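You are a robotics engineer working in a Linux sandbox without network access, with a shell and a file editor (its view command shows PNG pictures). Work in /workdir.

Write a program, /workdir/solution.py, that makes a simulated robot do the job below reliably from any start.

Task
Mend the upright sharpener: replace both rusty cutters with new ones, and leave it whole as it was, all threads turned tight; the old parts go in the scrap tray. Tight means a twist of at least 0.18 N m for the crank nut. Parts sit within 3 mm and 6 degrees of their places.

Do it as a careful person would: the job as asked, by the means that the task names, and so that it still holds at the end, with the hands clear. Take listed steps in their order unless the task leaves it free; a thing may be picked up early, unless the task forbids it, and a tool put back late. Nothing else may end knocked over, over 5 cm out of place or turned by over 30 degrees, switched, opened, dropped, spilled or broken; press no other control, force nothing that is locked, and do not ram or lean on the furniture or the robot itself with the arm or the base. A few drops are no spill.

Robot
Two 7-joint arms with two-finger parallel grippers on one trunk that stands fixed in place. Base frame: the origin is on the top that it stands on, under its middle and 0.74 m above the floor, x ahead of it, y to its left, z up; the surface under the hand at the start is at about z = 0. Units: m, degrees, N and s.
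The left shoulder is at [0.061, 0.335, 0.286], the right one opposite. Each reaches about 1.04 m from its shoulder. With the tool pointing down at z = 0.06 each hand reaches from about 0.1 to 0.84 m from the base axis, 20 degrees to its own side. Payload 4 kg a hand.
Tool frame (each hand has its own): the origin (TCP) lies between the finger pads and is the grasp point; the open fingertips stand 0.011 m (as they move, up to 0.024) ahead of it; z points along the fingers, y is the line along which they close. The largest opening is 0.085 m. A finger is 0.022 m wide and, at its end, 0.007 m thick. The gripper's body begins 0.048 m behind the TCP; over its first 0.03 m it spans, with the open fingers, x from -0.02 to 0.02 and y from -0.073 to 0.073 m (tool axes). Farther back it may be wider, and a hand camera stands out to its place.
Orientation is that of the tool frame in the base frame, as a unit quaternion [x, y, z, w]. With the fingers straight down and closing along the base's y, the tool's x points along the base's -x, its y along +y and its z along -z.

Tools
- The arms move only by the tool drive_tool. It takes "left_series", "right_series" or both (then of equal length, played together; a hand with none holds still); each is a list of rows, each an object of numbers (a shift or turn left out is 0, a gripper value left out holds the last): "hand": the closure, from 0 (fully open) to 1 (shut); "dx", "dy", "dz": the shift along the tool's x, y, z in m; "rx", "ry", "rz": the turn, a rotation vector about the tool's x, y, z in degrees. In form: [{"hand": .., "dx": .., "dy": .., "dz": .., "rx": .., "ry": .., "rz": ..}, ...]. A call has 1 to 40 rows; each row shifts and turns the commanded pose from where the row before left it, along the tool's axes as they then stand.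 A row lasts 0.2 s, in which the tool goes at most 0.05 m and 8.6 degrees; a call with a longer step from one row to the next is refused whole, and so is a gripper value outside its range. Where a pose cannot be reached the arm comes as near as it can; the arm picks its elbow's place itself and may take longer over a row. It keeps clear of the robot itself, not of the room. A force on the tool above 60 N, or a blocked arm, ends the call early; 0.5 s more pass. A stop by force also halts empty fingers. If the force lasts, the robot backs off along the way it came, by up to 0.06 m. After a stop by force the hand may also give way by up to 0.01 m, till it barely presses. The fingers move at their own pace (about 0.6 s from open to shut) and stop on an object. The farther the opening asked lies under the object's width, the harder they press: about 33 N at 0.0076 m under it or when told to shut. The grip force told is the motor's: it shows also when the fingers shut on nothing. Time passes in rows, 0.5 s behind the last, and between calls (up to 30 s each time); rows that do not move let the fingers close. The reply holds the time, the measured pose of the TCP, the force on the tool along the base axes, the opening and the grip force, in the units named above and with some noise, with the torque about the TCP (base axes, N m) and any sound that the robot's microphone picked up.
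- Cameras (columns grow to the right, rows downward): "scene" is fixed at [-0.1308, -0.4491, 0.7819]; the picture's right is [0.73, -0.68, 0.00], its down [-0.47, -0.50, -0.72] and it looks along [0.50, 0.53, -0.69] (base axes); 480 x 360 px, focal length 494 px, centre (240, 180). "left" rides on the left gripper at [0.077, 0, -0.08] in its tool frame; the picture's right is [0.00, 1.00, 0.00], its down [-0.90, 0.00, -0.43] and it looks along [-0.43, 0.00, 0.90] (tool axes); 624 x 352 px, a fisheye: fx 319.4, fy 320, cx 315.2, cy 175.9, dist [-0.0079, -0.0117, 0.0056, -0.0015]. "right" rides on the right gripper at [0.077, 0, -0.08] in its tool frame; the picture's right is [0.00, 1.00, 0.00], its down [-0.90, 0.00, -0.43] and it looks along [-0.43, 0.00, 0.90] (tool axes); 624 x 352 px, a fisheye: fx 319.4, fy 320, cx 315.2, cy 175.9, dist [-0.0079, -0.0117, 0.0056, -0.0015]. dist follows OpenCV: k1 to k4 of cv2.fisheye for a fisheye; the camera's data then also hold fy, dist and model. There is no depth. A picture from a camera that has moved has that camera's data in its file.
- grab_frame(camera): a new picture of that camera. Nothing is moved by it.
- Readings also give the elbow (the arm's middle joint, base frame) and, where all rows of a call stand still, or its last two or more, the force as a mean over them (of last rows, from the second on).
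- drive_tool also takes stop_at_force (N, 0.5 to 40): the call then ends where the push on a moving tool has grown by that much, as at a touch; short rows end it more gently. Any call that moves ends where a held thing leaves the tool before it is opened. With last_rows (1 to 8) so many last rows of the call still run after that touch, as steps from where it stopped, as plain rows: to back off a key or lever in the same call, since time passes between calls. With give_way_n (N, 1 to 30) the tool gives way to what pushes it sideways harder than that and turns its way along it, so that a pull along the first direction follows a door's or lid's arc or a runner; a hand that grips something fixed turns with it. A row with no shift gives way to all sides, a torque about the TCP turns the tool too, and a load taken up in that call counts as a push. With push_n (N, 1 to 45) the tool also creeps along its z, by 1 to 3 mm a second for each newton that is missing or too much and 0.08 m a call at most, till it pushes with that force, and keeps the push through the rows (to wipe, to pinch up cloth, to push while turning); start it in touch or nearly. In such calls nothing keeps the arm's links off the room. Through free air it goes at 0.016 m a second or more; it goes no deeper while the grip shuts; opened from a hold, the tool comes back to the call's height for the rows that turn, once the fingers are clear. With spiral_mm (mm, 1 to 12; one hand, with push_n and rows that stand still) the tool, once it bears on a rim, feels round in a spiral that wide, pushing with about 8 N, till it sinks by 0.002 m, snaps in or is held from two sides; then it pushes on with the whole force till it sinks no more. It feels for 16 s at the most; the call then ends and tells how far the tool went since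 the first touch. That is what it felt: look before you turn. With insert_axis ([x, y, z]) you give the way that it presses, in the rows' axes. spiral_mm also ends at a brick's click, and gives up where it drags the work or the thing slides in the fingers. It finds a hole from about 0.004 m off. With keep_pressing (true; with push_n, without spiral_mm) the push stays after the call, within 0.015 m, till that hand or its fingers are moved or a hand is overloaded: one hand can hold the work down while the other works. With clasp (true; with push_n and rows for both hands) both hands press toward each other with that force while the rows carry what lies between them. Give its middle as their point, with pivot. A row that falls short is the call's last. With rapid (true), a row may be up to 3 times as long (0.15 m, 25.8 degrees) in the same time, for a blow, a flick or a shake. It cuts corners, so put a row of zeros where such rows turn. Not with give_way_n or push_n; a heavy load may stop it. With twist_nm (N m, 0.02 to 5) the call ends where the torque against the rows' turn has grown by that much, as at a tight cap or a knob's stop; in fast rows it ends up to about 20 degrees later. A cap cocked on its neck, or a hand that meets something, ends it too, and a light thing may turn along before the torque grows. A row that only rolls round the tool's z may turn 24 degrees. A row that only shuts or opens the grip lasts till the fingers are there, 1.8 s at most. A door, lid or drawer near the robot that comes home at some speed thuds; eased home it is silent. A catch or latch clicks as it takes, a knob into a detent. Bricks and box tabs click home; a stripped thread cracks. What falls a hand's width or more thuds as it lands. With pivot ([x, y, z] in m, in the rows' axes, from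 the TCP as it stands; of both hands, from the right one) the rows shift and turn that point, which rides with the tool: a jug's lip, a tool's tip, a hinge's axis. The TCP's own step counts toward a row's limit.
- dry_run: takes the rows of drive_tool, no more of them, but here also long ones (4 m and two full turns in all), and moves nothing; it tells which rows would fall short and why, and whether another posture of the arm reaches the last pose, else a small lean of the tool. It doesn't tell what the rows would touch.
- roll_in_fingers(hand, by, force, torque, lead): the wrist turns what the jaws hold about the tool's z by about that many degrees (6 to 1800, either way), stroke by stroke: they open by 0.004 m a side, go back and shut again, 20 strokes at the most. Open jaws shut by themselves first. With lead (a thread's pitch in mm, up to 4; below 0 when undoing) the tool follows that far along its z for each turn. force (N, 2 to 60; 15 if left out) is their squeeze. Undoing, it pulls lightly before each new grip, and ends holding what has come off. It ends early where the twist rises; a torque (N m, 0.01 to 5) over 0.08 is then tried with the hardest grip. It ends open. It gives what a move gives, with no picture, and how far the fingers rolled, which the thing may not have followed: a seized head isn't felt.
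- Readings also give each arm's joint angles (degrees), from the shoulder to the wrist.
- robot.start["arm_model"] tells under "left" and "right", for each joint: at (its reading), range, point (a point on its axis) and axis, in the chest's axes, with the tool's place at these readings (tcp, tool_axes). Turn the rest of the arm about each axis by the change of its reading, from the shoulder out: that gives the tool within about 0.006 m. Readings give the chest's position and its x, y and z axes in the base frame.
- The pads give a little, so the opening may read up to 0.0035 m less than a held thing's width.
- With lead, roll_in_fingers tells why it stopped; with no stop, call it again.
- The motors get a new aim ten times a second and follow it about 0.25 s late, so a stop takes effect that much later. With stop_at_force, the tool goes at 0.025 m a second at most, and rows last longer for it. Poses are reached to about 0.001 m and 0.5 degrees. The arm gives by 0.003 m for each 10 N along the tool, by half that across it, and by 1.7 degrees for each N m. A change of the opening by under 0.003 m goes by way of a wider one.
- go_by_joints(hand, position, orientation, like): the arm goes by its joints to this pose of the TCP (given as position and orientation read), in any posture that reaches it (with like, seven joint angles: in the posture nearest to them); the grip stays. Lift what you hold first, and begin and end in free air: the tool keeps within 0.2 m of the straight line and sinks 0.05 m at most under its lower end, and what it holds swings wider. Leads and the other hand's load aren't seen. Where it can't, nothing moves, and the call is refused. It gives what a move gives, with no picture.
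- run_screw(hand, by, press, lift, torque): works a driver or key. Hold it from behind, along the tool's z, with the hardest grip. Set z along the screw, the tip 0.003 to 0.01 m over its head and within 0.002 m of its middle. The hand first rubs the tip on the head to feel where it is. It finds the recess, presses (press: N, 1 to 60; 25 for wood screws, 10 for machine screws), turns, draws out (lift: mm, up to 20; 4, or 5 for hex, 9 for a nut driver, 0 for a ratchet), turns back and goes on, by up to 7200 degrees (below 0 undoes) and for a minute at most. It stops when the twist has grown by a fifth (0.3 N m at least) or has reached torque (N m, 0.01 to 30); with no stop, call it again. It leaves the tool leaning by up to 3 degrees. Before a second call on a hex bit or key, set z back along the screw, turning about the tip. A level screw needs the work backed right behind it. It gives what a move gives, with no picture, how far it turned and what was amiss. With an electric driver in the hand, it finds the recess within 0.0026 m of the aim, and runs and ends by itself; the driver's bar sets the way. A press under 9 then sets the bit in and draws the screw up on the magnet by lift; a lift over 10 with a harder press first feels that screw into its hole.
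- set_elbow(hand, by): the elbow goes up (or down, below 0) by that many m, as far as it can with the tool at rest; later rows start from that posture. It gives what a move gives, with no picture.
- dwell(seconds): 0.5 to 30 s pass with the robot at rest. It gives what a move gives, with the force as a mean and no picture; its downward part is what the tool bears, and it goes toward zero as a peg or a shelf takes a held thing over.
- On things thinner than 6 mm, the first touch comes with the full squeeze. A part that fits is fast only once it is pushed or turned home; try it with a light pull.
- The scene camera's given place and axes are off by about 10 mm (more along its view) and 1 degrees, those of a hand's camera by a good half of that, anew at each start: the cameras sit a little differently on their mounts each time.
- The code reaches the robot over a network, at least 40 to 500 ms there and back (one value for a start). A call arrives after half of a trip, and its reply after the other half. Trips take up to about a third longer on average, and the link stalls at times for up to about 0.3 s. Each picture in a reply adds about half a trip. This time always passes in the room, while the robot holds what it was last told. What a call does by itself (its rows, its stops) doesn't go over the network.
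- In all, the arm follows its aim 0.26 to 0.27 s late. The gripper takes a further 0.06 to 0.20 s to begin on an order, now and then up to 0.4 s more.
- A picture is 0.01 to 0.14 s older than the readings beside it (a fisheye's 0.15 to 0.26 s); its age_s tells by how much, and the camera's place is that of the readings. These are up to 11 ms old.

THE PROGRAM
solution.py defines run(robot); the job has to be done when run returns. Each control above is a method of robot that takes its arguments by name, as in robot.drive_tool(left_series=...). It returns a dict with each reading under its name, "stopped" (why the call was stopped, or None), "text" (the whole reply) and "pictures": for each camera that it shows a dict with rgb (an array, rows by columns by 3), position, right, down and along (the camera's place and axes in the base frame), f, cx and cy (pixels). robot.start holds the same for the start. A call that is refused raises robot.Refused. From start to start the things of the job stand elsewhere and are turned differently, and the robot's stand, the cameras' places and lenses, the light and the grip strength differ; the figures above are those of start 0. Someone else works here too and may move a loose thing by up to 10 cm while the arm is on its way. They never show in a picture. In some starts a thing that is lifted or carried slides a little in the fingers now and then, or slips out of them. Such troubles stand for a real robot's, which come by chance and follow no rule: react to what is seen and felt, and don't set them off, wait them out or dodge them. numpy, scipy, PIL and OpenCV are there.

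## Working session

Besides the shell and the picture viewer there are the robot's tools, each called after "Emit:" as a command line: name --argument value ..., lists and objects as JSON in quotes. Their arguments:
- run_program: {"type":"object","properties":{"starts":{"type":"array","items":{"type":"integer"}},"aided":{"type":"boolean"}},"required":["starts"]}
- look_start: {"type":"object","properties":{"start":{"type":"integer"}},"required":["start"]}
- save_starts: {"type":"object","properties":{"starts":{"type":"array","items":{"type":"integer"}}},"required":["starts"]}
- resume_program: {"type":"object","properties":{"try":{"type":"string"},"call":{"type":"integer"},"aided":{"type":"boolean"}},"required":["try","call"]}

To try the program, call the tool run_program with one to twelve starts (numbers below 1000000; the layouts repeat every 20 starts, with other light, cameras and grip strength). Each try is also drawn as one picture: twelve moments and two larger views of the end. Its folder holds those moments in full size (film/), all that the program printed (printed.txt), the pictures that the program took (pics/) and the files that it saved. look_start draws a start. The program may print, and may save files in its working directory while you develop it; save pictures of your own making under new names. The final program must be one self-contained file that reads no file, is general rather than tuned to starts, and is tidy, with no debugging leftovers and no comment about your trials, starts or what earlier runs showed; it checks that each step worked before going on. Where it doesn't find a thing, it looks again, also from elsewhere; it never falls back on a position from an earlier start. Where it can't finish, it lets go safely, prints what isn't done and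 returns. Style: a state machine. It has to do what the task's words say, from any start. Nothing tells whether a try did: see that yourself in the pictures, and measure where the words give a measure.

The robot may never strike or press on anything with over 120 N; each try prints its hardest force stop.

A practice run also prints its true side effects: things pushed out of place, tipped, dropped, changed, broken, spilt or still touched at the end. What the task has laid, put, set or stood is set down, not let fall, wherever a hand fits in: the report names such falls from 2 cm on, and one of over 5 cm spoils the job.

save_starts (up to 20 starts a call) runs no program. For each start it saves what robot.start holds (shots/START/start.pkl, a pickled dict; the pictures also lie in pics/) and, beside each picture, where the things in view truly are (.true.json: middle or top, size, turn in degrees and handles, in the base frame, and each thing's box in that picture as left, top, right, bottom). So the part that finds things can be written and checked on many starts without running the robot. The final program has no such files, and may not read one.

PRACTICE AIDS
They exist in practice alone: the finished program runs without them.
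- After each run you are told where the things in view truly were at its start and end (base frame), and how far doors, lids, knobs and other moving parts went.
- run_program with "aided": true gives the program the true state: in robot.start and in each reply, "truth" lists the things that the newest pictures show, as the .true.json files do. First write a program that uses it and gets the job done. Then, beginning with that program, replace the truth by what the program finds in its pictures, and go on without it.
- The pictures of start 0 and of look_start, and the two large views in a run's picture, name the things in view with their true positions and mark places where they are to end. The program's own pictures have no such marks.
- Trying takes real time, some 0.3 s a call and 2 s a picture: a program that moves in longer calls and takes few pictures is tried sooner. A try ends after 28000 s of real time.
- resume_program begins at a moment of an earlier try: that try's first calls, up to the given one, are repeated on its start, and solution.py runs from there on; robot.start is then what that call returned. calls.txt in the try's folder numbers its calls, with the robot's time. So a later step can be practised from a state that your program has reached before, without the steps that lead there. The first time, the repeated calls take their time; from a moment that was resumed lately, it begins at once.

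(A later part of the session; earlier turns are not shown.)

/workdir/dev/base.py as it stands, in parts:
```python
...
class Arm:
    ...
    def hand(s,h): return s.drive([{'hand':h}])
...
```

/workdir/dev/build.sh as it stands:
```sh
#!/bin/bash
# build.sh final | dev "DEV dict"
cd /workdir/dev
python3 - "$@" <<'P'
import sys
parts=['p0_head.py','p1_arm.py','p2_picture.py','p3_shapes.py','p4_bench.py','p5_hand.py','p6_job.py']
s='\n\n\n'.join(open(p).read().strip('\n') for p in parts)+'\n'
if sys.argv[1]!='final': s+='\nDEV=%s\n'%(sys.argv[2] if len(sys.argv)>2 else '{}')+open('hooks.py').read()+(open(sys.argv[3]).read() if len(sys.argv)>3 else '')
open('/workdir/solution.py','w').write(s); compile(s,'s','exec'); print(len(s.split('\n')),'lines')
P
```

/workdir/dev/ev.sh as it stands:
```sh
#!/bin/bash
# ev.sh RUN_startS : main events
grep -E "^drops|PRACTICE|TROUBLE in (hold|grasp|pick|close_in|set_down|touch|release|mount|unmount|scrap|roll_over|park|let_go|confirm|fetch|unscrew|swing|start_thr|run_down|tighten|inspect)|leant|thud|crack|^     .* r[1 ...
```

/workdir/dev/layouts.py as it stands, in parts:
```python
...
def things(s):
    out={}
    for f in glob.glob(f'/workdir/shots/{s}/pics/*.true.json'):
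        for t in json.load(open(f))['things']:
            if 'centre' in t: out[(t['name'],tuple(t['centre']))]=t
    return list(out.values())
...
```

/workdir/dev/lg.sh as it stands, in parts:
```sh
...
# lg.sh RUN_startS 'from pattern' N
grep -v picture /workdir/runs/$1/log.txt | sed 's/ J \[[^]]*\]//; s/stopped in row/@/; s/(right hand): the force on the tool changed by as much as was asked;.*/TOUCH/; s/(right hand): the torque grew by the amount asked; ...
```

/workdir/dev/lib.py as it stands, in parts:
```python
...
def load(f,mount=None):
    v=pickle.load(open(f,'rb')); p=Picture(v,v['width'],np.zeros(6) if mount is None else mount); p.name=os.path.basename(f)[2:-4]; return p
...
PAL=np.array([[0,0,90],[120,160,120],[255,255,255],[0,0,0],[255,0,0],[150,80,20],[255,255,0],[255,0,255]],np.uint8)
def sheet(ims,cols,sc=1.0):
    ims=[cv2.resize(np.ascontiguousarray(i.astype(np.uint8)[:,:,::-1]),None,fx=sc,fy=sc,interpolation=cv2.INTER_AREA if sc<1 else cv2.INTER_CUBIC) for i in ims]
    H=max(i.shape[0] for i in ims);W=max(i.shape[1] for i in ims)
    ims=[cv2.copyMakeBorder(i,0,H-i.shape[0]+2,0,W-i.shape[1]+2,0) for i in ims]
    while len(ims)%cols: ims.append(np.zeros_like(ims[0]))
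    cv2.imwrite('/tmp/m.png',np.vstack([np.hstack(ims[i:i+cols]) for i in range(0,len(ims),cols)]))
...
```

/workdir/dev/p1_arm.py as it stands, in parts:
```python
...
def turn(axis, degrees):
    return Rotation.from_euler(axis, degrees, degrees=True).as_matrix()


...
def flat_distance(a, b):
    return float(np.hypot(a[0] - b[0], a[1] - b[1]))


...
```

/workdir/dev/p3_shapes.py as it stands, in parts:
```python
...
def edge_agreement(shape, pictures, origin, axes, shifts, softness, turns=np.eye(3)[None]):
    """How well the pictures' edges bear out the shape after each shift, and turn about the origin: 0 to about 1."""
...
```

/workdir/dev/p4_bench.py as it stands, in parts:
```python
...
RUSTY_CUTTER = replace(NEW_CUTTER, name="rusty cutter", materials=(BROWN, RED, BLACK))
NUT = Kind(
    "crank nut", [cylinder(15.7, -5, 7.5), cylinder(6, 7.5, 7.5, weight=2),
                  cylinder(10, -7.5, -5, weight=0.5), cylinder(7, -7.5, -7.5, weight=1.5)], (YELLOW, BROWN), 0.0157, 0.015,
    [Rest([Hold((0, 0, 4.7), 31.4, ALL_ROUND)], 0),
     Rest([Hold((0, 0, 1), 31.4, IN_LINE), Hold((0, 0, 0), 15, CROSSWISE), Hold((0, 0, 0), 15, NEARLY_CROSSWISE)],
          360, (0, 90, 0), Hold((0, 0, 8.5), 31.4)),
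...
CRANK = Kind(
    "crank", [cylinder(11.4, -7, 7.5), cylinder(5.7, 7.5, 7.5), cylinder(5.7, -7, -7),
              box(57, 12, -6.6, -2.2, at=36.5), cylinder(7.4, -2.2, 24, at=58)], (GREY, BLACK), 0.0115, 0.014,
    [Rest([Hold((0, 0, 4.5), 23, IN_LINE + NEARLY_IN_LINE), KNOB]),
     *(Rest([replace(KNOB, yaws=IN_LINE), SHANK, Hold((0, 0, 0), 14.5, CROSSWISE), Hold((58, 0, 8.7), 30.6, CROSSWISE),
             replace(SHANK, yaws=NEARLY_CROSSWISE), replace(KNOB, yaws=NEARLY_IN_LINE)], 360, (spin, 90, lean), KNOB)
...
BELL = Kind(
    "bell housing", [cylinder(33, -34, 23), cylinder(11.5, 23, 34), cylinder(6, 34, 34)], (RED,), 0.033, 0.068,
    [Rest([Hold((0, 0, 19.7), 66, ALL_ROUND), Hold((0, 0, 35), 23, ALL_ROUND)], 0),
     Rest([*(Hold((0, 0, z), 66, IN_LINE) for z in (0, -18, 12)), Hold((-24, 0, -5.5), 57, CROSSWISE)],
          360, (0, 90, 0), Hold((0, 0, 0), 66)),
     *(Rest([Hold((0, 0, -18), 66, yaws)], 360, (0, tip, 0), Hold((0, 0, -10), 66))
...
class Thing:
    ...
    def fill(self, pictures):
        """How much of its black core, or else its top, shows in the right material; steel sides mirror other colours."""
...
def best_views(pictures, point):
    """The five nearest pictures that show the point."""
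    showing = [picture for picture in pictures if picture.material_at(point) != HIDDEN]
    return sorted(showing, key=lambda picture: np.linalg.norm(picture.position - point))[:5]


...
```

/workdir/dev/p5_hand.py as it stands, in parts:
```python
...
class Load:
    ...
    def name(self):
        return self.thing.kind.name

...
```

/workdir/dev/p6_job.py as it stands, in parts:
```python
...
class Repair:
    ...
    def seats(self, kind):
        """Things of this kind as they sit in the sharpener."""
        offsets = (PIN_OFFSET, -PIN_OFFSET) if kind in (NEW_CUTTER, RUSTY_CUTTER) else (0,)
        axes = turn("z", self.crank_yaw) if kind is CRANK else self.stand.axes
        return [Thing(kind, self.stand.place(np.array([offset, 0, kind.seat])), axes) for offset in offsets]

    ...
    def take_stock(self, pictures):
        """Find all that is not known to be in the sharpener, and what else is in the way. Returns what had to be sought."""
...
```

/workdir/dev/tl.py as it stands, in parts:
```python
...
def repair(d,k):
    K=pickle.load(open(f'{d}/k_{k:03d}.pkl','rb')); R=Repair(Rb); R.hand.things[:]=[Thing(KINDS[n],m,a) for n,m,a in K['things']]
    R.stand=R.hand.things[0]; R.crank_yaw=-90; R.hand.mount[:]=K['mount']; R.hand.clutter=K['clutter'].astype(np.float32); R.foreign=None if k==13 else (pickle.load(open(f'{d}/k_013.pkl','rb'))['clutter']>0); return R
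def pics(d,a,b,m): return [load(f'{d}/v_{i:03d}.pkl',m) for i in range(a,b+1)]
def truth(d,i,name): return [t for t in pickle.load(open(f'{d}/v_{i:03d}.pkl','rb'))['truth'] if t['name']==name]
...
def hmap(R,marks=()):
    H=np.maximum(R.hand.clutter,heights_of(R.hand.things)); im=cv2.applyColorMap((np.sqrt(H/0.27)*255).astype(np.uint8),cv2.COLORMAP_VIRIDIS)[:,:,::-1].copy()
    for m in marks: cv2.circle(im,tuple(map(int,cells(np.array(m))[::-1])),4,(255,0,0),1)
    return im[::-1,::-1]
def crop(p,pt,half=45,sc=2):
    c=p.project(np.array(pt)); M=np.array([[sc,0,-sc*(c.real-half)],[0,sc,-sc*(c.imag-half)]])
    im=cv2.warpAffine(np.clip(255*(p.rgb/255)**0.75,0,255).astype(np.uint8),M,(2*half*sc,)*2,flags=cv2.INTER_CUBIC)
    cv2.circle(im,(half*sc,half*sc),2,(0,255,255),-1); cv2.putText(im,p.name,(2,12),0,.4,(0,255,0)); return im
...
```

```bash
cd /workdir/dev; cat > /tmp/t30.py <<'P'
exec(open('/workdir/dev/tl.py').read())
D=[d for d in sorted(glob.glob('/workdir/runs/02[0-9]_start*')+glob.glob('/workdir/runs/01[6-9]_start*')) if os.path.exists(d+'/k_013.pkl') and os.path.exists(d+'/v_013.pkl')]
seen={}
for d in D: seen[int(d.split('start')[1])%20]=d
for n,d in sorted(seen.items())[int(sys.argv[1])::2]:
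    R=repair(d,13); P=pics(d,1,13,R.hand.mount); R.foreign=None; old=list(R.hand.things)
    R.hand.things[:]=[s for k in (RUSTY_CUTTER,BELL,CRANK,NUT) for s in R.seats(k)]
    t0=time.time()
    try: R.take_stock(P)
    except Trouble as e: print(n,'TROUBLE',e)
    out=[]
    for t in R.hand.things[6:]:
        T=[x for i in range(1,14) for x in (pickle.load(open(f'{d}/v_{i:03d}.pkl','rb'))['truth'] or []) if x['name']==t.kind.name and 'centre' in x]
        e=min([flat_distance(t.middle,x['centre']) for x in T] or [flat_distance(t.middle,o.middle) for o in old if o.kind is t.kind])
        out.append('%s %.2f %.1f%s'%(t.kind.name[:5],t.score,1000*e,'' if t.upright else 'L'))
    print('%2d'%n,d[14:],out,'%.0fs'%(time.time()-t0),flush=True)
P
export OMP_NUM_THREADS=1 OPENBLAS_NUM_THREADS=1 OPENCV_FOR_THREADS_NUM=1
python3 /tmp/t30.py 0 > /tmp/o0.txt 2>&1 & python3 /tmp/t30.py 1 > /tmp/o1.txt 2>&1; wait; sort /tmp/o0.txt /tmp/o1.txt
```

```text
 0 018_start0 ['scrap 0.76 1.9', 'cutte 0.57 0.5', 'new c 0.66 0.4', 'new c 0.63 0.5'] 8s
 1 028_start1 ['scrap 0.74 1.8', 'cutte 0.56 1.5', 'new c 0.59 1.2', 'new c 0.53 1.1L'] 7s
 2 027_start2 ['scrap 0.68 1.1', 'cutte 0.54 1.4', 'new c 0.53 2.5L', 'new c 0.53 1.5'] 8s
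 3 029_start3 ['scrap 0.62 1.1', 'cutte 0.55 0.9', 'new c 0.54 1.0', 'new c 0.50 1.2'] 7s
 4 029_start4 ['scrap 0.70 1.3', 'cutte 0.57 0.5', 'new c 0.62 0.4', 'new c 0.58 0.9'] 8s
 5 028_start5 ['scrap 0.74 1.1', 'cutte 0.59 0.6', 'new c 0.60 0.2', 'new c 0.57 0.9'] 7s
 6 019_start6 ['scrap 0.72 1.0', 'cutte 0.60 1.2', 'new c 0.64 1.2', 'new c 0.51 1.4'] 8s
 7 029_start7 ['scrap 0.71 0.6', 'cutte 0.55 1.1', 'new c 0.65 0.5', 'new c 0.53 0.5'] 8s
 8 029_start8 ['scrap 0.67 1.1', 'cutte 0.57 0.8', 'new c 0.59 0.1', 'new c 0.58 0.9'] 8s
 9 027_start9 ['scrap 0.73 0.8', 'cutte 0.44 0.1', 'new c 0.63 0.4', 'new c 0.44 3.0L'] 23s
10 029_start10 ['scrap 0.70 1.2', 'cutte 0.57 1.1', 'new c 0.63 0.7', 'new c 0.60 0.2'] 8s
11 028_start11 ['scrap 0.72 1.0', 'cutte 0.53 0.5', 'new c 0.55 0.9', 'new c 0.55 1.1'] 9s
12 029_start12 ['scrap 0.73 1.3', 'cutte 0.58 1.4', 'new c 0.54 0.5', 'new c 0.53 0.6'] 8s
13 029_start13 ['scrap 0.75 1.5', 'cutte 0.57 0.6', 'new c 0.60 0.1', 'new c 0.58 0.4'] 9s
14 024_start14 ['scrap 0.77 0.7', 'cutte 0.60 1.1', 'new c 0.63 0.7', 'new c 0.58 1.3L'] 9s
15 019_start15 ['scrap 0.71 1.1', 'cutte 0.49 0.4', 'new c 0.56 0.7', 'new c 0.50 0.4'] 9s
16 029_start16 ['scrap 0.70 0.8', 'cutte 0.55 0.8', 'new c 0.59 0.7', 'new c 0.55 0.5'] 8s
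17 028_start17 ['scrap 0.73 1.1', 'cutte 0.52 1.3', 'new c 0.56 1.6', 'new c 0.54 4.8L'] 7s
18 021_start18 ['scrap 0.71 1.3', 'cutte 0.56 0.4', 'new c 0.59 0.3', 'new c 0.58 1.3'] 8s
19 021_start19 ['scrap 0.72 1.0', 'cutte 0.56 0.1', 'new c 0.65 0.5', 'new c 0.62 0.7'] 7s
```

```bash
cd /workdir/dev; ./build.sh dev "dict(save=1,)"; df -h /workdir | tail -1; du -sh /workdir/runs
```

```text
1782 lines
/dev/vda        252G  6.8G   75G   9% /
5.4G	/workdir/runs
```

Emit:
run_program --starts '[100,101,102,103,104,105,106,107,108,109]' --aided true

```text
start 100: the program ran to its end; ended at 928 s after 392 calls; force stops 0; side effects: none; picture: runs/030_start100/film.png
truly, at the start (base frame, m): new cutter middle [0.25, 0.054, 0.021], turned -86.0 degrees; new cutter middle [0.227, -0.038, 0.021], turned 19.0 degrees; bell housing middle [0.33, -0.02, 0.068], turned -90.0 degrees; crank middle [0.33, -0.047, 0.118], turned -90.0 degrees; crank nut middle [0.33, -0.02, 0.123], turned -90.0 degrees; scrap tray top [0.304, -0.144, 0.004], turned -10.0 degrees; cutter board middle [0.27, 0.15, 0.012], turned -90.0 degrees; leaflet middle [0.591, 0.002, 0.133], turned -92.0 degrees; eraser plug middle [0.347, 0.323, 0.019], turned -90.0 degrees; eraser plug middle [0.389, 0.323, 0.019], turned -90.0 degrees; eraser plug middle [0.305, 0.323, 0.019], turned -90.0 degrees; eraser plug middle [0.263, 0.323, 0.019], turned -90.0 degrees; scrap tray middle [0.304, -0.144, 0.015], turned -10.0 degrees; eraser plug middle [0.221, 0.323, 0.019], turned -90.0 degrees; tip board middle [0.305, 0.345, 0.006], turned -90.0 degrees; ferrule middle [0.347, 0.367, 0.017], turned -90.0 degrees
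truly, at the end (base frame, m): new cutter middle [0.33, -0.038, 0.061], turned -162.0 degrees; new cutter middle [0.33, -0.003, 0.061], turned -42.0 degrees; bell housing middle [0.33, -0.02, 0.068], turned -90.0 degrees; crank middle [0.329, -0.047, 0.117], turned -93.0 degrees; crank nut middle [0.33, -0.02, 0.123], turned 64.0 degrees; rusty cutter middle [0.305, -0.168, 0.025], turned -180.0 degrees; rusty cutter middle [0.352, -0.13, 0.025], turned -75.0 degrees; scrap tray top [0.304, -0.144, 0.004], turned -10.0 degrees; scrap tray middle [0.304, -0.144, 0.015], turned -10.0 degrees; leaflet middle [0.589, 0.57, 0.133], turned -90.0 degrees; jumbo pencil middle [0.389, 0.79, 0.077], turned -40.0 degrees; jumbo pencil middle [0.347, 0.79, 0.077], turned -90.0 degrees; jumbo pencil middle [0.305, 0.79, 0.077], turned 10.0 degrees; jumbo pencil middle [0.263, 0.79, 0.077], turned -15.0 degrees; jumbo pencil middle [0.221, 0.79, 0.077], turned -65.0 degrees; ferrule middle [0.389, 0.367, 0.017], turned -90.0 degrees
The sharpener is mended.
clock 928 real 1258 calls 392 troubles 0

start 101: the program ran to its end; ended at 1015 s after 438 calls; force stops 0; side effects: none; picture: runs/030_start101/film.png
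truly, at the start (base frame, m): new cutter middle [0.352, -0.139, 0.021], turned 73.0 degrees; new cutter middle [0.345, 0.172, 0.009], turned 86.0 degrees; bell housing middle [0.33, -0.02, 0.068], turned -90.0 degrees; crank middle [0.33, -0.047, 0.118], turned -90.0 degrees; crank nut middle [0.33, -0.02, 0.123], turned -90.0 degrees; scrap tray top [0.27, -0.265, 0.004], turned -90.0 degrees; cutter board middle [0.393, 0.173, 0.012], turned -80.0 degrees; leaflet middle [0.555, -0.055, 0.133], turned -95.0 degrees; eraser plug middle [0.347, 0.323, 0.019], turned -90.0 degrees; eraser plug middle [0.389, 0.323, 0.019], turned -90.0 degrees; eraser plug middle [0.305, 0.323, 0.019], turned -90.0 degrees; scrap tray middle [0.27, -0.265, 0.015], turned -90.0 degrees; eraser plug middle [0.263, 0.323, 0.019], turned -90.0 degrees; eraser plug middle [0.221, 0.323, 0.019], turned -90.0 degrees; tip board middle [0.305, 0.345, 0.006], turned -90.0 degrees; ferrule middle [0.347, 0.367, 0.017], turned -90.0 degrees
truly, at the end (base frame, m): new cutter middle [0.33, -0.038, 0.061], turned 27.0 degrees; new cutter middle [0.33, -0.002, 0.061], turned 152.0 degrees; bell housing middle [0.33, -0.02, 0.068], turned -90.0 degrees; crank middle [0.331, -0.047, 0.117], turned -89.0 degrees; crank nut middle [0.33, -0.02, 0.123], turned 72.0 degrees; rusty cutter middle [0.248, -0.238, 0.025], turned 180.0 degrees; rusty cutter middle [0.295, -0.294, 0.025], turned -45.0 degrees; scrap tray top [0.27, -0.265, 0.004], turned -90.0 degrees; scrap tray middle [0.27, -0.265, 0.015], turned -90.0 degrees; leaflet middle [0.589, 0.57, 0.133], turned -90.0 degrees; leaflet middle [0.555, -0.055, 0.133], turned -95.0 degrees; jumbo pencil middle [0.389, 0.79, 0.077], turned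 -40.0 degrees; jumbo pencil middle [0.347, 0.79, 0.077], turned -90.0 degrees; jumbo pencil middle [0.305, 0.79, 0.077], turned 10.0 degrees; jumbo pencil middle [0.263, 0.79, 0.077], turned -15.0 degrees; jumbo pencil middle [0.221, 0.79, 0.077], turned -65.0 degrees
The sharpener is mended.
clock 1015 real 1394 calls 438 troubles 0

start 102: the program ran to its end; ended at 1162 s after 491 calls; force stops 0; side effects: none; picture: runs/030_start102/film.png
truly, at the start (base frame, m): new cutter middle [0.183, 0.246, 0.021], turned 118.0 degrees; new cutter middle [0.354, -0.048, 0.009], turned 4.0 degrees; bell housing middle [0.33, 0.03, 0.068], turned -90.0 degrees; crank middle [0.33, 0.003, 0.118], turned -90.0 degrees; crank nut middle [0.33, 0.03, 0.123], turned -90.0 degrees; scrap tray top [0.27, -0.215, 0.004], turned -90.0 degrees; scrap tray middle [0.27, -0.215, 0.015], turned -90.0 degrees; leaflet middle [0.578, 0.084, 0.133], turned -79.0 degrees; cutter board middle [0.27, 0.2, 0.012], turned -90.0 degrees; eraser plug middle [0.347, 0.373, 0.019], turned -90.0 degrees; eraser plug middle [0.305, 0.373, 0.019], turned -90.0 degrees; eraser plug middle [0.389, 0.373, 0.019], turned -90.0 degrees; eraser plug middle [0.263, 0.373, 0.019], turned -90.0 degrees
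truly, at the end (base frame, m): new cutter middle [0.33, 0.012, 0.061], turned 121.0 degrees; new cutter middle [0.33, 0.047, 0.061], turned -1.0 degrees; bell housing middle [0.33, 0.03, 0.068], turned -91.0 degrees; crank middle [0.33, 0.003, 0.117], turned -91.0 degrees; crank nut middle [0.33, 0.03, 0.123], turned 60.0 degrees; rusty cutter middle [0.247, -0.234, 0.025], turned -180.0 degrees; rusty cutter middle [0.295, -0.21, 0.025], turned -45.0 degrees; scrap tray top [0.27, -0.215, 0.004], turned -90.0 degrees; scrap tray middle [0.27, -0.215, 0.015], turned -90.0 degrees; leaflet middle [0.589, 0.62, 0.133], turned -90.0 degrees; ferrule middle [0.389, 0.417, 0.017], turned -90.0 degrees; ferrule middle [0.347, 0.417, 0.017], turned -90.0 degrees; jumbo pencil middle [0.389, 0.84, 0.077], turned -40.0 degrees; jumbo pencil middle [0.347, 0.84, 0.077], turned -90.0 degrees; ferrule middle [0.305, 0.417, 0.017], turned -90.0 degrees; jumbo pencil middle [0.305, 0.84, 0.077], turned 10.0 degrees
Trouble while fitting the new cutters: the new cutter does not keep still
The sharpener is mended.
clock 1162 real 1642 calls 491 troubles 1

start 103: the program ran to its end; ended at 976 s after 442 calls; force stops 0; side effects: none; picture: runs/030_start103/film.png
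truly, at the start (base frame, m): new cutter middle [0.306, 0.215, 0.021], turned -146.0 degrees; new cutter middle [0.236, 0.189, 0.021], turned -109.0 degrees; bell housing middle [0.33, -0.07, 0.068], turned -90.0 degrees; crank middle [0.33, -0.097, 0.118], turned -90.0 degrees; crank nut middle [0.33, -0.07, 0.123], turned -90.0 degrees; scrap tray top [0.27, -0.315, 0.004], turned -90.0 degrees; cutter board middle [0.27, 0.1, 0.012], turned -90.0 degrees; eraser plug middle [0.347, 0.273, 0.019], turned -90.0 degrees; eraser plug middle [0.389, 0.273, 0.019], turned -90.0 degrees; eraser plug middle [0.305, 0.273, 0.019], turned -90.0 degrees; leaflet middle [0.606, -0.006, 0.133], turned -90.0 degrees; eraser plug middle [0.263, 0.273, 0.019], turned -90.0 degrees; scrap tray middle [0.27, -0.315, 0.015], turned -90.0 degrees; ferrule middle [0.347, 0.317, 0.017], turned -90.0 degrees; ferrule middle [0.389, 0.317, 0.017], turned -90.0 degrees; eraser plug middle [0.221, 0.273, 0.019], turned -90.0 degrees
truly, at the end (base frame, m): new cutter middle [0.33, -0.052, 0.061], turned 18.0 degrees; new cutter middle [0.33, -0.087, 0.061], turned -166.0 degrees; bell housing middle [0.33, -0.07, 0.068], turned -90.0 degrees; crank middle [0.33, -0.097, 0.117], turned -90.0 degrees; crank nut middle [0.33, -0.07, 0.123], turned 80.0 degrees; rusty cutter middle [0.293, -0.358, 0.025], turned -180.0 degrees; rusty cutter middle [0.294, -0.289, 0.025], turned -45.0 degrees; scrap tray top [0.27, -0.315, 0.004], turned -90.0 degrees; scrap tray middle [0.27, -0.315, 0.015], turned -90.0 degrees; jumbo pencil middle [0.389, 0.74, 0.077], turned -40.0 degrees; jumbo pencil middle [0.347, 0.74, 0.077], turned -90.0 degrees; leaflet middle [0.589, 0.52, 0.133], turned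 -90.0 degrees; jumbo pencil middle [0.305, 0.74, 0.077], turned 10.0 degrees; jumbo pencil middle [0.263, 0.74, 0.077], turned -15.0 degrees; jumbo pencil middle [0.221, 0.74, 0.077], turned -65.0 degrees; jumbo pencil block middle [0.305, 0.74, 0.016], turned -90.0 degrees
Trouble while putting the rusty cutters in the scrap tray: the rusty cutter slipped from the fingers
The sharpener is mended.
clock 976 real 1343 calls 442 troubles 1

start 104: the program ran to its end; ended at 1163 s after 456 calls; force stops 0; side effects: none; picture: runs/030_start104/film.png
truly, at the start (base frame, m): new cutter middle [0.231, 0.256, 0.021], turned 173.0 degrees; new cutter middle [0.203, -0.006, 0.021], turned 166.0 degrees; bell housing middle [0.33, -0.02, 0.068], turned -90.0 degrees; crank middle [0.33, -0.047, 0.118], turned -90.0 degrees; crank nut middle [0.33, -0.02, 0.123], turned -90.0 degrees; scrap tray top [0.27, -0.265, 0.004], turned -90.0 degrees; cutter board middle [0.27, 0.15, 0.012], turned -90.0 degrees; leaflet middle [0.533, -0.112, 0.133], turned -74.0 degrees; eraser plug middle [0.347, 0.323, 0.019], turned -90.0 degrees; eraser plug middle [0.389, 0.323, 0.019], turned -90.0 degrees; eraser plug middle [0.305, 0.323, 0.019], turned -90.0 degrees; eraser plug middle [0.263, 0.323, 0.019], turned -90.0 degrees; scrap tray middle [0.27, -0.265, 0.015], turned -90.0 degrees; eraser plug middle [0.221, 0.323, 0.019], turned -90.0 degrees; tip board middle [0.305, 0.345, 0.006], turned -90.0 degrees; ferrule middle [0.347, 0.367, 0.017], turned -90.0 degrees
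truly, at the end (base frame, m): new cutter middle [0.33, -0.037, 0.061], turned -37.0 degrees; new cutter middle [0.33, -0.002, 0.061], turned 90.0 degrees; bell housing middle [0.33, -0.02, 0.068], turned -93.0 degrees; crank middle [0.33, -0.047, 0.118], turned -90.0 degrees; crank nut middle [0.33, -0.02, 0.123], turned 63.0 degrees; rusty cutter middle [0.295, -0.238, 0.025], turned 180.0 degrees; rusty cutter middle [0.293, -0.302, 0.025], turned -30.0 degrees; scrap tray top [0.27, -0.265, 0.004], turned -90.0 degrees; scrap tray middle [0.27, -0.265, 0.015], turned -90.0 degrees; leaflet middle [0.533, -0.112, 0.133], turned -74.0 degrees; leaflet middle [0.589, 0.57, 0.133], turned -90.0 degrees; jumbo pencil middle [0.389, 0.79, 0.077], turned -40.0 degrees; jumbo pencil middle [0.347, 0.79, 0.077], turned -90.0 degrees; jumbo pencil middle [0.305, 0.79, 0.077], turned 10.0 degrees; jumbo pencil middle [0.263, 0.79, 0.077], turned -15.0 degrees; ferrule middle [0.389, 0.367, 0.017], turned -90.0 degrees
Trouble while fitting the new cutters: the hand did not get through (out of reach)
The sharpener is mended.
clock 1162 real 1613 calls 456 troubles 1

start 105: the program ran to its end; ended at 929 s after 429 calls; force stops 0; side effects: none; picture: runs/030_start105/film.png
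truly, at the start (base frame, m): new cutter middle [0.178, 0.077, 0.021], turned 135.0 degrees; new cutter middle [0.323, 0.163, 0.021], turned -49.0 degrees; bell housing middle [0.28, 0.03, 0.068], turned -90.0 degrees; crank middle [0.28, 0.003, 0.118], turned -90.0 degrees; crank nut middle [0.28, 0.03, 0.123], turned -90.0 degrees; scrap tray top [0.22, -0.215, 0.004], turned -90.0 degrees; leaflet middle [0.544, 0.087, 0.133], turned -83.0 degrees; eraser plug middle [0.339, 0.373, 0.019], turned -90.0 degrees; cutter board middle [0.22, 0.2, 0.012], turned -90.0 degrees; eraser plug middle [0.297, 0.373, 0.019], turned -90.0 degrees; ferrule middle [0.339, 0.417, 0.017], turned -90.0 degrees; eraser plug middle [0.255, 0.373, 0.019], turned -90.0 degrees; ferrule middle [0.297, 0.417, 0.017], turned -90.0 degrees; scrap tray middle [0.22, -0.215, 0.015], turned -90.0 degrees; eraser plug middle [0.213, 0.373, 0.019], turned -90.0 degrees; tip board middle [0.255, 0.395, 0.006], turned -90.0 degrees
truly, at the end (base frame, m): new cutter middle [0.28, 0.048, 0.061], turned 60.0 degrees; new cutter middle [0.28, 0.013, 0.061], turned -109.0 degrees; bell housing middle [0.28, 0.03, 0.068], turned -85.0 degrees; crank middle [0.28, 0.003, 0.117], turned -91.0 degrees; crank nut middle [0.28, 0.03, 0.123], turned 62.0 degrees; rusty cutter middle [0.247, -0.249, 0.025], turned -120.0 degrees; rusty cutter middle [0.23, -0.187, 0.025], turned 0.0 degrees; scrap tray top [0.22, -0.215, 0.004], turned -90.0 degrees; scrap tray middle [0.22, -0.215, 0.015], turned -90.0 degrees; leaflet middle [0.539, 0.62, 0.133], turned -90.0 degrees; ferrule middle [0.339, 0.417, 0.017], turned -90.0 degrees; jumbo pencil middle [0.339, 0.84, 0.077], turned -40.0 degrees; ferrule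 middle [0.297, 0.417, 0.017], turned -90.0 degrees; jumbo pencil middle [0.297, 0.84, 0.077], turned -90.0 degrees; eraser plug middle [0.339, 0.373, 0.019], turned -90.0 degrees; ferrule middle [0.255, 0.417, 0.017], turned -90.0 degrees
Trouble while taking off the crank: the crank is not seen where it was
The sharpener is mended.
clock 929 real 1280 calls 429 troubles 1

start 106: the program ran to its end; ended at 1031 s after 457 calls; force stops 0; side effects: none; picture: runs/030_start106/film.png
truly, at the start (base frame, m): new cutter middle [0.251, 0.194, 0.021], turned 47.0 degrees; new cutter middle [0.175, 0.082, 0.021], turned 33.0 degrees; bell housing middle [0.28, -0.02, 0.068], turned -90.0 degrees; crank middle [0.28, -0.047, 0.118], turned -90.0 degrees; crank nut middle [0.28, -0.02, 0.123], turned -90.0 degrees; scrap tray top [0.22, -0.265, 0.004], turned -90.0 degrees; leaflet middle [0.556, -0.082, 0.133], turned -89.0 degrees; cutter board middle [0.217, 0.174, 0.012], turned -59.0 degrees; eraser plug middle [0.339, 0.323, 0.019], turned -90.0 degrees; eraser plug middle [0.297, 0.323, 0.019], turned -90.0 degrees; eraser plug middle [0.255, 0.323, 0.019], turned -90.0 degrees; eraser plug middle [0.213, 0.323, 0.019], turned -90.0 degrees; ferrule middle [0.339, 0.367, 0.017], turned -90.0 degrees; ferrule middle [0.297, 0.367, 0.017], turned -90.0 degrees; tip board middle [0.255, 0.345, 0.006], turned -90.0 degrees; scrap tray middle [0.22, -0.265, 0.015], turned -90.0 degrees
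truly, at the end (base frame, m): new cutter middle [0.28, -0.002, 0.061], turned -28.0 degrees; new cutter middle [0.28, -0.037, 0.061], turned -43.0 degrees; bell housing middle [0.28, -0.02, 0.068], turned 43.0 degrees; crank middle [0.279, -0.047, 0.117], turned -92.0 degrees; crank nut middle [0.28, -0.02, 0.123], turned 62.0 degrees; rusty cutter middle [0.244, -0.294, 0.025], turned 180.0 degrees; rusty cutter middle [0.243, -0.23, 0.025], turned 0.0 degrees; scrap tray top [0.22, -0.265, 0.004], turned -90.0 degrees; scrap tray middle [0.22, -0.265, 0.015], turned -90.0 degrees; leaflet middle [0.539, 0.57, 0.133], turned -90.0 degrees; leaflet middle [0.556, -0.082, 0.133], turned -89.0 degrees; jumbo pencil middle [0.339, 0.79, 0.077], turned -40.0 degrees; jumbo pencil middle [0.297, 0.79, 0.077], turned -90.0 degrees; jumbo pencil middle [0.255, 0.79, 0.077], turned 10.0 degrees; jumbo pencil middle [0.213, 0.79, 0.077], turned -15.0 degrees; ferrule middle [0.339, 0.367, 0.017], turned -90.0 degrees
Trouble while fitting the bell housing: the bell housing is not seen where it was
The sharpener is mended.
clock 1031 real 1464 calls 457 troubles 1

start 107: the program ran to its end; ended at 994 s after 397 calls; force stops 0; side effects: none; picture: runs/030_start107/film.png
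truly, at the start (base frame, m): new cutter middle [0.162, 0.013, 0.021], turned 47.0 degrees; new cutter middle [0.184, -0.101, 0.021], turned 41.0 degrees; bell housing middle [0.28, -0.07, 0.068], turned -90.0 degrees; crank middle [0.28, -0.097, 0.118], turned -90.0 degrees; crank nut middle [0.28, -0.07, 0.123], turned -90.0 degrees; scrap tray top [0.22, -0.315, 0.004], turned -90.0 degrees; leaflet middle [0.504, -0.106, 0.133], turned -83.0 degrees; eraser plug middle [0.339, 0.273, 0.019], turned -90.0 degrees; cutter board middle [0.22, 0.1, 0.012], turned -90.0 degrees; eraser plug middle [0.297, 0.273, 0.019], turned -90.0 degrees
truly, at the end (base frame, m): new cutter middle [0.28, -0.053, 0.061], turned 2.0 degrees; new cutter middle [0.28, -0.087, 0.061], turned -53.0 degrees; bell housing middle [0.28, -0.07, 0.068], turned -90.0 degrees; crank middle [0.28, -0.097, 0.118], turned -90.0 degrees; crank nut middle [0.28, -0.07, 0.123], turned 63.0 degrees; rusty cutter middle [0.244, -0.358, 0.025], turned 165.0 degrees; rusty cutter middle [0.244, -0.271, 0.025], turned 15.0 degrees; scrap tray top [0.22, -0.315, 0.004], turned -90.0 degrees; scrap tray middle [0.22, -0.315, 0.015], turned -90.0 degrees; leaflet middle [0.504, -0.106, 0.133], turned -83.0 degrees; leaflet middle [0.539, 0.52, 0.133], turned -90.0 degrees; jumbo pencil middle [0.339, 0.74, 0.077], turned -40.0 degrees; jumbo pencil middle [0.297, 0.74, 0.077], turned -90.0 degrees; jumbo pencil block middle [0.255, 0.74, 0.016], turned -90.0 degrees; ferrule middle [0.339, 0.317, 0.017], turned -90.0 degrees; ferrule middle [0.297, 0.317, 0.017], turned -90.0 degrees
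The sharpener is mended.
clock 994 real 1327 calls 397 troubles 0

start 108: the program ran to its end; ended at 2674 s after 1152 calls; force stops 0; side effects: none; picture: runs/030_start108/film.png
truly, at the start (base frame, m): new cutter middle [0.318, 0.096, 0.021], turned -136.0 degrees; new cutter middle [0.34, -0.273, 0.021], turned 105.0 degrees; bell housing middle [0.33, -0.17, 0.068], turned -90.0 degrees; crank middle [0.33, -0.197, 0.118], turned -90.0 degrees; crank nut middle [0.33, -0.17, 0.123], turned -90.0 degrees; scrap tray top [0.27, -0.415, 0.004], turned -90.0 degrees; leaflet middle [0.513, -0.299, 0.133], turned -92.0 degrees; eraser plug middle [0.389, 0.173, 0.019], turned -90.0 degrees; eraser plug middle [0.347, 0.173, 0.019], turned -90.0 degrees; cutter board middle [0.27, 0.0, 0.012], turned -90.0 degrees; ferrule middle [0.389, 0.217, 0.017], turned -90.0 degrees; eraser plug middle [0.305, 0.173, 0.019], turned -90.0 degrees; ferrule middle [0.347, 0.217, 0.017], turned -90.0 degrees; scrap tray middle [0.27, -0.415, 0.015], turned -90.0 degrees; tip board middle [0.305, 0.195, 0.006], turned -90.0 degrees; ferrule middle [0.305, 0.217, 0.017], turned -90.0 degrees
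truly, at the end (base frame, m): new cutter middle [0.171, -0.049, 0.016], turned 43.0 degrees; new cutter middle [0.33, -0.188, 0.061], turned 58.0 degrees; bell housing middle [0.491, 0.024, 0.034], turned -89.0 degrees; crank middle [0.164, -0.05, 0.016], turned -90.0 degrees; crank nut middle [0.385, -0.014, 0.008], turned 109.0 degrees; rusty cutter middle [0.264, -0.395, 0.025], turned 180.0 degrees; rusty cutter middle [0.294, -0.458, 0.025], turned -90.0 degrees; scrap tray top [0.27, -0.415, 0.004], turned -90.0 degrees; jumbo pencil block middle [0.305, 0.64, 0.016], turned -90.0 degrees; leaflet middle [0.589, 0.42, 0.133], turned -90.0 degrees; scrap tray middle [0.27, -0.415, 0.015], turned -90.0 degrees; cutter board middle [0.27, 0.0, 0.012], turned -90.0 degrees
Trouble while fitting the new cutters: the new cutter slipped from the fingers
Trouble while fitting the new cutters: the new cutter slipped from the fingers
Trouble while fitting the new cutters: no new cutter was found
Trouble while fitting the new cutters: no new cutter was found
Trouble while fitting the new cutters: the hand has no way to the new cutter
Trouble while fitting the new cutters: no new cutter was found
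Trouble while fitting the new cutters: the hand did not get through (stopped in row 2 (right hand): the force on the tool changed by as much as was asked; the commanded pose now lies on the row's line, as far along as the tool got)
Trouble while fitting the new cutters: the hand has no way to the new cutter
Trouble while fitting the new cutters: no new cutter was found
Trouble while fitting the new cutters: the hand has no way to the new cutter
Trouble while fitting the new cutters: the hand has no way to the new cutter
Not done: fitting the new cutters; fitting the bell housing; fitting the crank; fitting and tightening the crank nut; the last check
clock 2674 real 3457 calls 1152 troubles 11

start 109: the program ran to its end; ended at 1238 s after 521 calls; force stops 0; side effects: none; picture: runs/030_start109/film.png
truly, at the start (base frame, m): new cutter middle [0.18, -0.097, 0.021], turned 76.0 degrees; new cutter middle [0.173, 0.006, 0.009], turned 3.0 degrees; bell housing middle [0.28, -0.07, 0.068], turned -90.0 degrees; crank middle [0.28, -0.097, 0.118], turned -90.0 degrees; crank nut middle [0.28, -0.07, 0.123], turned -90.0 degrees; scrap tray top [0.22, -0.315, 0.004], turned -90.0 degrees; leaflet middle [0.475, -0.164, 0.133], turned -84.0 degrees; scrap tray middle [0.22, -0.315, 0.015], turned -90.0 degrees
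truly, at the end (base frame, m): new cutter middle [0.28, -0.088, 0.061], turned -16.0 degrees; new cutter middle [0.28, -0.052, 0.061], turned 34.0 degrees; bell housing middle [0.28, -0.07, 0.068], turned -91.0 degrees; crank middle [0.28, -0.097, 0.118], turned -90.0 degrees; crank nut middle [0.28, -0.07, 0.123], turned 2.0 degrees; rusty cutter middle [0.245, -0.359, 0.025], turned 165.0 degrees; rusty cutter middle [0.245, -0.272, 0.025], turned 0.0 degrees; scrap tray top [0.22, -0.315, 0.004], turned -90.0 degrees; leaflet middle [0.475, -0.164, 0.133], turned -84.0 degrees; scrap tray middle [0.22, -0.315, 0.015], turned -90.0 degrees; leaflet middle [0.539, 0.52, 0.133], turned -90.0 degrees; jumbo pencil middle [0.339, 0.74, 0.077], turned -40.0 degrees; jumbo pencil middle [0.297, 0.74, 0.077], turned -90.0 degrees; jumbo pencil middle [0.255, 0.74, 0.077], turned 10.0 degrees; jumbo pencil middle [0.213, 0.74, 0.077], turned -15.0 degrees; jumbo pencil middle [0.171, 0.74, 0.077], turned -65.0 degrees
Trouble while fitting and tightening the crank nut: the crank nut is not seen where it was
The sharpener is mended.
clock 1237 real 1736 calls 521 troubles 1
```

```bash
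cd /workdir/dev; ./ev.sh 030_start108 | head -90
```

```text
> set_down crank nut [ 0.384 -0.012 0.0075] y-89
> unmount crank [ 0.33 -0.1702 0.109 ] y-89
> set_down crank [ 0.168 -0.024 0.007] y-89
> unmount bell housing [ 0.33 -0.1702 0.068 ] y-90
> set_down bell housing [0.492 0.024 0.034] y-89
> unmount rusty cutter [ 0.33 -0.1877 0.061 ] y-90
> set_down rusty cutter [ 0.2941 -0.4599 0.025 ] y-90
> unmount rusty cutter [ 0.33 -0.1527 0.061 ] y-90
> set_down rusty cutter [ 0.2629 -0.3955 0.025 ] y-180
> pick new cutter [ 0.3404 -0.2738 0.021 ] y0
> pick new cutter [0.3184 0.096 0.021 ] y0
 #205 [544] 18r [0.324, -0.0277, 0.1987] y-157.0 p0.1 F [-0.5, -0.1, 0.4] Tz -0.03 w 0.0 stopped in row 10 (right hand): the held thing left the tool;
! TROUBLE in mount the new cutter slipped from the fingers
 new cutter [ 0.4007 -0.1146 0.0083] y86 r1 0.49
 new cutter [ 0.4009 -0.1148 0.0083] y87 r1 0.61
> roll_over new cutter [ 0.4009 -0.1148 0.0083] y87 L
 slant -1 0.35
 slant 1 -0.01
> set_down new cutter [ 0.336 -0.012 0.0083] y-89 L
> roll_over new cutter [ 0.3369 -0.013 0.0083] y-92 L
 slant -1 0.33
 slant 1 -0.0
> set_down new cutter [ 0.216 -0.108 0.0083] y-59 L
> roll_over new cutter [ 0.2167 -0.1081 0.0083] y-60 L
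 slant -1 0.37
 slant 1 -0.01
> set_down new cutter [ 0.216 -0.108 0.0083] y-59 L
> roll_over new cutter [ 0.2165 -0.1063 0.0083] y-63 L
 slant -1 0.39
 slant 1 0.17
> set_down new cutter [ 0.216 -0.108 0.0083] y-59 L
> roll_over new cutter [ 0.2165 -0.1081 0.0083] y-60 L
 slant -1 0.47
 slant 1 0.04
> set_down new cutter [ 0.216 -0.108 0.0083] y-59 L
! TROUBLE in set_down the new cutter slipped from the fingers
 new cutter [ 0.5196 -0.0478 0.0083] y13 r1 0.25
 new cutter [ 0.5192 -0.0555 0.0083] y2 r1 0.23
> roll_over new cutter [ 0.5192 -0.0555 0.0083] y2 L
! TROUBLE in roll_over the hand has no way to the new cutter
 new cutter [ 0.5222 -0.0546 0.0083] y35 r1 0.22
! TROUBLE in fetch no new cutter was found
 new cutter [ 0.532 -0.0527 0.0083] y28 r1 0.22
 new cutter [ 0.5352 -0.0579 0.0083] y2 r1 0.20
> roll_over new cutter [ 0.5352 -0.0579 0.0083] y2 L
! TROUBLE in close_in the hand did not get through (stopped in row 2 (right hand): the force on the tool changed by as much as was asked; the commande
 new cutter [ 0.5321 -0.054 0.0083] y28 r1 0.21
 new cutter [ 0.5371 -0.0588 0.0083] y2 r1 0.22
> roll_over new cutter [ 0.5371 -0.0588 0.0083] y2 L
! TROUBLE in roll_over the hand has no way to the new cutter
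 new cutter [ 0.5327 -0.0535 0.0083] y28 r1 0.22
! TROUBLE in fetch no new cutter was found
 new cutter [ 0.5318 -0.0563 0.0083] y28 r1 0.23
 new cutter [ 0.5367 -0.0603 0.0083] y2 r1 0.22
> roll_over new cutter [ 0.5367 -0.0603 0.0083] y2 L
! TROUBLE in roll_over the hand has no way to the new cutter
 new cutter [ 0.5323 -0.056 0.0083] y28 r1 0.22
 new cutter [ 0.5373 -0.0606 0.0083] y2 r1 0.22
> roll_over new cutter [ 0.5373 -0.0606 0.0083] y2 L
! TROUBLE in roll_over the hand has no way to the new cutter
```

```bash
cd /workdir/runs; for s in 102 104 105 106 109; do echo == $s; grep -v picture 030_start$s/log.txt | sed 's/ J \[[^]]*\]//' | grep -m1 -B9 "TROUBLE" | cut -c1-230; done
```

```text
== 102
  #215 [556]  3r {'stop_at_force': 6.0} [0.1656, 0.1566, 0.0672] y-13.6 p-0.0 F [-1.1, -0.3, -0.6] Tz 0.03 w 0.0339  
  #216 [558]  1r  [0.1658, 0.1567, 0.0677] y-13.6 p-0.2 F [0.1, -0.3, -1.1] Tz 0.01 w 0.0339  
  fit new cutter 0.70 [0.1625 0.1567 0.0083] y-14.5 shift [-3.3  0.3] err [-1.5 -0.3] 75.0 89
  #218 [559]  1r {'stop_at_force': 6.0} [0.1634, 0.1567, 0.0663] y-14.1 p-0.2 F [-0.9, 0.1, 0.4] Tz 0.0 w 0.0339  
  #219 [560]  1r  [0.1636, 0.1568, 0.0665] y-14.1 p-0.2 F [-0.2, 0.2, 0.2] Tz -0.01 w 0.0339  
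  fit new cutter 0.69 [0.1703 0.154  0.0083] y-13.7 shift [ 7.8 -2.7] err [ 6.3 -3. ] 75.0 89
  #221 [562]  1r {'stop_at_force': 6.0} [0.1712, 0.1538, 0.0653] y-13.6 p-0.2 F [-1.1, -0.3, 0.0] Tz 0.0 w 0.0339  
  #222 [563]  1r  [0.1709, 0.1538, 0.0654] y-13.6 p-0.2 F [0.2, 0.9, -0.2] Tz -0.02 w 0.0339  
  fit new cutter 0.67 [0.1633 0.156  0.0083] y-17.5 shift [-7.  2.] err [-0.8 -1. ] 75.0 89
! TROUBLE in close_in the new cutter does not keep still
== 104
> touch
  #205 [556]  1r {'stop_at_force': 5.0} [0.3311, -0.0028, 0.1177] y-89.8 p0.2 F [-1.6, -0.3, 0.4] Tz -0.03 w 0.0168 stopped in row 1 (right hand): the force on the tool changed by as much as was asked; the commanded pose now l 
< touch 0.0292
  #206 [558]  2r {'push_n': 8} [0.3305, -0.0027, 0.1136] y-89.8 p0.2 F [-2.9, 1.6, 0.0] Tz 0.0 w 0.0168  
  #207 [578]  2r {'push_n': 8, 'spiral_mm': 5} [0.33, -0.0031, 0.0887] y-90.0 p1.1 F [-2.3, 15.2, 3.3] Tz 0.01 w 0.0168  the right tool went since the first touch: [-0.0004, -0.0008, 0.0001]
> release new cutter [ 0.3293 -0.0023  0.061 ] y-75
  #208 [579]  1r  [0.3299, -0.0032, 0.0888] y-90.2 p1.4 F [-0.6, 14.2, 4.6] Tz -0.01 w 0.0168  
  #209 [581]  1r  [0.3298, -0.0031, 0.0887] y-90.2 p1.4 F [-0.4, 0.3, 0.2] Tz 0.0 w 0.0344  
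  #210 [583]  1r {'stop_at_force': 6.0} [0.3312, -0.0139, 0.1233] y-90.2 p-0.3 F [0.5, 0.3, 0.7] Tz -0.02 w 0.0344  
! TROUBLE in release the hand did not get through (out of reach)
== 105
> touch
  #105 [287]  4r {'stop_at_force': 5.0} [0.1204, 0.1426, 0.0328] y-89.2 p0.1 F [-0.3, -0.2, 0.0] Tz 0.03 w 0.023  
  #106 [289]  12r {'stop_at_force': 3.0} [0.1201, 0.1429, 0.025] y-89.6 p-0.2 F [-0.2, 0.2, 0.2] Tz -0.02 w 0.023 stopped in row 7 (right hand): the force on the tool changed by as much as was asked; the commanded pose now l 
< touch -0.0002
> release crank [0.12  0.144 0.007] y-90
  #107 [290]  1r  [0.1201, 0.1429, 0.0249] y-89.6 p-0.2 F [0.1, -0.7, 0.2] Tz -0.03 w 0.0399  
  #108 [292]  1r {'stop_at_force': 6.0} [0.1195, 0.1421, 0.066] y-89.6 p-0.3 F [-1.6, 0.6, 0.2] Tz 0.01 w 0.0399  
  #109 [293]  1r  [0.1196, 0.1419, 0.0652] y-89.6 p-0.2 F [0.7, 0.0, -0.7] Tz 0.03 w 0.0399  
  fit crank 0.00 [0.1197 0.1425 0.007 ] y-76.0 shift [-0.3 -1.5] err [-0.3 27.5] -90.0 0
! TROUBLE in set_down the crank is not seen where it was
== 106
> fetch bell housing [ 0.2793 -0.0201  0.068 ] y-90
> pick bell housing [ 0.3956 -0.3735  0.034 ] y-90
> close_in bell housing [ 0.3956 -0.3735  0.034 ] y-90
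  #227 [531]  10r  [0.3932, -0.3733, 0.1632] y-89.5 p0.0 F [-0.4, -0.5, 0.1] Tz 0.02 w 0.0829  
  #228 [532]  1r  [0.3932, -0.3728, 0.163] y-89.5 p0.0 F [-0.2, -0.7, -0.1] Tz 0.0 w 0.0829  
  fit bell housing 0.65 [ 0.3959 -0.3733  0.034 ] y-89.8 shift [0.3 0.1] err [-0.1 -0.3] -90.0 0
  #230 [535]  2r {'stop_at_force': 6.0} [0.3932, -0.3718, 0.101] y-89.5 p0.0 F [0.0, -0.1, 0.4] Tz -0.01 w 0.0829  
  #231 [536]  1r  [0.3935, -0.3718, 0.1015] y-89.5 p0.0 F [0.4, 1.0, 0.2] Tz -0.02 w 0.0829  
  fit bell housing 0.00 [ 0.3953 -0.376   0.034 ] y-89.8 shift [-0.6 -2.7] err [ -15.7 -101. ] -92.0 0
! TROUBLE in close_in the bell housing is not seen where it was
== 109
> fetch crank nut [ 0.2803 -0.0703  0.1235] y-90
> pick crank nut [0.2766 0.0698 0.0075] y-90
> close_in crank nut [0.2766 0.0698 0.0075] y-90
  #338 [810]  7r  [0.2759, 0.0691, 0.1721] y-90.2 p0.1 F [0.5, 0.5, -0.5] Tz 0.01 w 0.048  
  #339 [811]  1r  [0.276, 0.069, 0.1722] y-90.2 p0.2 F [-0.5, -0.4, -1.2] Tz 0.02 w 0.048  
  fit crank nut 0.82 [0.2765 0.0704 0.0075] y-89.8 shift [-0.1  0.6] err [ 0.5 -0.6] 76.0 0
  #341 [816]  3r {'stop_at_force': 6.0} [0.2767, 0.0688, 0.0659] y-90.2 p0.1 F [0.6, -0.5, 0.1] Tz 0.0 w 0.048  
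  #342 [817]  1r  [0.2771, 0.0693, 0.0665] y-90.2 p0.2 F [-0.7, 0.3, 0.5] Tz 0.01 w 0.048  
  fit crank nut 0.00 [0.2699 0.0666 0.0075] y-89.8 shift [-6.6 -3.8] err [-93.1 -29.4] 74.0 0
! TROUBLE in close_in the crank nut is not seen where it was
```

```bash
cd /workdir/dev; grep -n "picture\|TROUBLE" /workdir/runs/030_start105/log.txt | grep -B1 -m1 TROUBLE; ls /workdir/runs/030_start108/k_*; cat > /tmp/t31.py <<'P'
exec(open('/workdir/dev/tl.py').read())
d='/workdir/runs/030_start105'; R=repair(d,13); p=pics(d,15,15,R.hand.mount)[0]
t=Thing(CRANK,np.array([0.12,0.144,0.007]),turn('z',-90))
print(t.fill([p]), edge_agreement(CRANK.shape,[p],t.middle,t.axes,np.zeros((1,3)),0.0006))
d='/workdir/runs/030_start108'; ks=sorted(int(f[-7:-4]) for f in glob.glob(d+'/k_*')); R2=repair(d,ks[2])
for t in R2.hand.things: print(t.kind.name,t.middle,t.yaw)
P=pics(d,ks[3]-12,ks[3],R2.hand.mount); P=best_views(P,np.array([0.171,-0.049,0.016]))
sheet([p.rgb,PAL[p.material],hmap(R2,[(0.216,-0.108,0),(0.336,-0.012,0)]),np.hstack([crop(q,(0.171,-0.049,0.016),40,3) for q in P[:2]])],2); print('done')
P
rm -f /tmp/m.png; python3 /tmp/t31.py
```

```text
156:  #110 picture 15
158:! TROUBLE in set_down the crank is not seen where it was
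/workdir/runs/030_start108/k_013.pkl
/workdir/runs/030_start108/k_042.pkl
/workdir/runs/030_start108/k_047.pkl
/workdir/runs/030_start108/k_075.pkl
/workdir/runs/030_start108/k_081.pkl
/workdir/runs/030_start108/k_094.pkl
/workdir/runs/030_start108/k_108.pkl
/workdir/runs/030_start108/k_121.pkl
/workdir/runs/030_start108/k_136.pkl
/workdir/runs/030_start108/k_149.pkl
/workdir/runs/030_start108/k_165.pkl
/workdir/runs/030_start108/k_178.pkl
/workdir/runs/030_start108/k_193.pkl
/workdir/runs/030_start108/k_207.pkl
/workdir/runs/030_start108/k_222.pkl
/workdir/runs/030_start108/k_235.pkl
/workdir/runs/030_start108/k_254.pkl
/workdir/runs/030_start108/k_267.pkl
/workdir/runs/030_start108/k_281.pkl
/workdir/runs/030_start108/k_294.pkl
/workdir/runs/030_start108/k_310.pkl
1.0 [0.3144]
sharpener [ 0.33   -0.1702  0.    ] -89.9627298366641
new cutter [ 0.33   -0.1877  0.061 ] -44.96272983666409
scrap tray [ 0.2707 -0.4161  0.014 ] 90.08333333333331
cutter board [ 0.2697 -0.      0.006 ] 89.99999999999999
crank nut [ 0.3856 -0.0138  0.0075] -88.65230682938581
crank [ 0.168  -0.0255  0.007 ] -89.1523068293858
bell housing [0.492  0.0243 0.034 ] -88.65230682938581
rusty cutter [ 0.2937 -0.4593  0.025 ] -89.99999999999999
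rusty cutter [ 0.2644 -0.3965  0.025 ] -180.0
new cutter [ 0.4009 -0.1148  0.0083] 86.66666666666666
done
```

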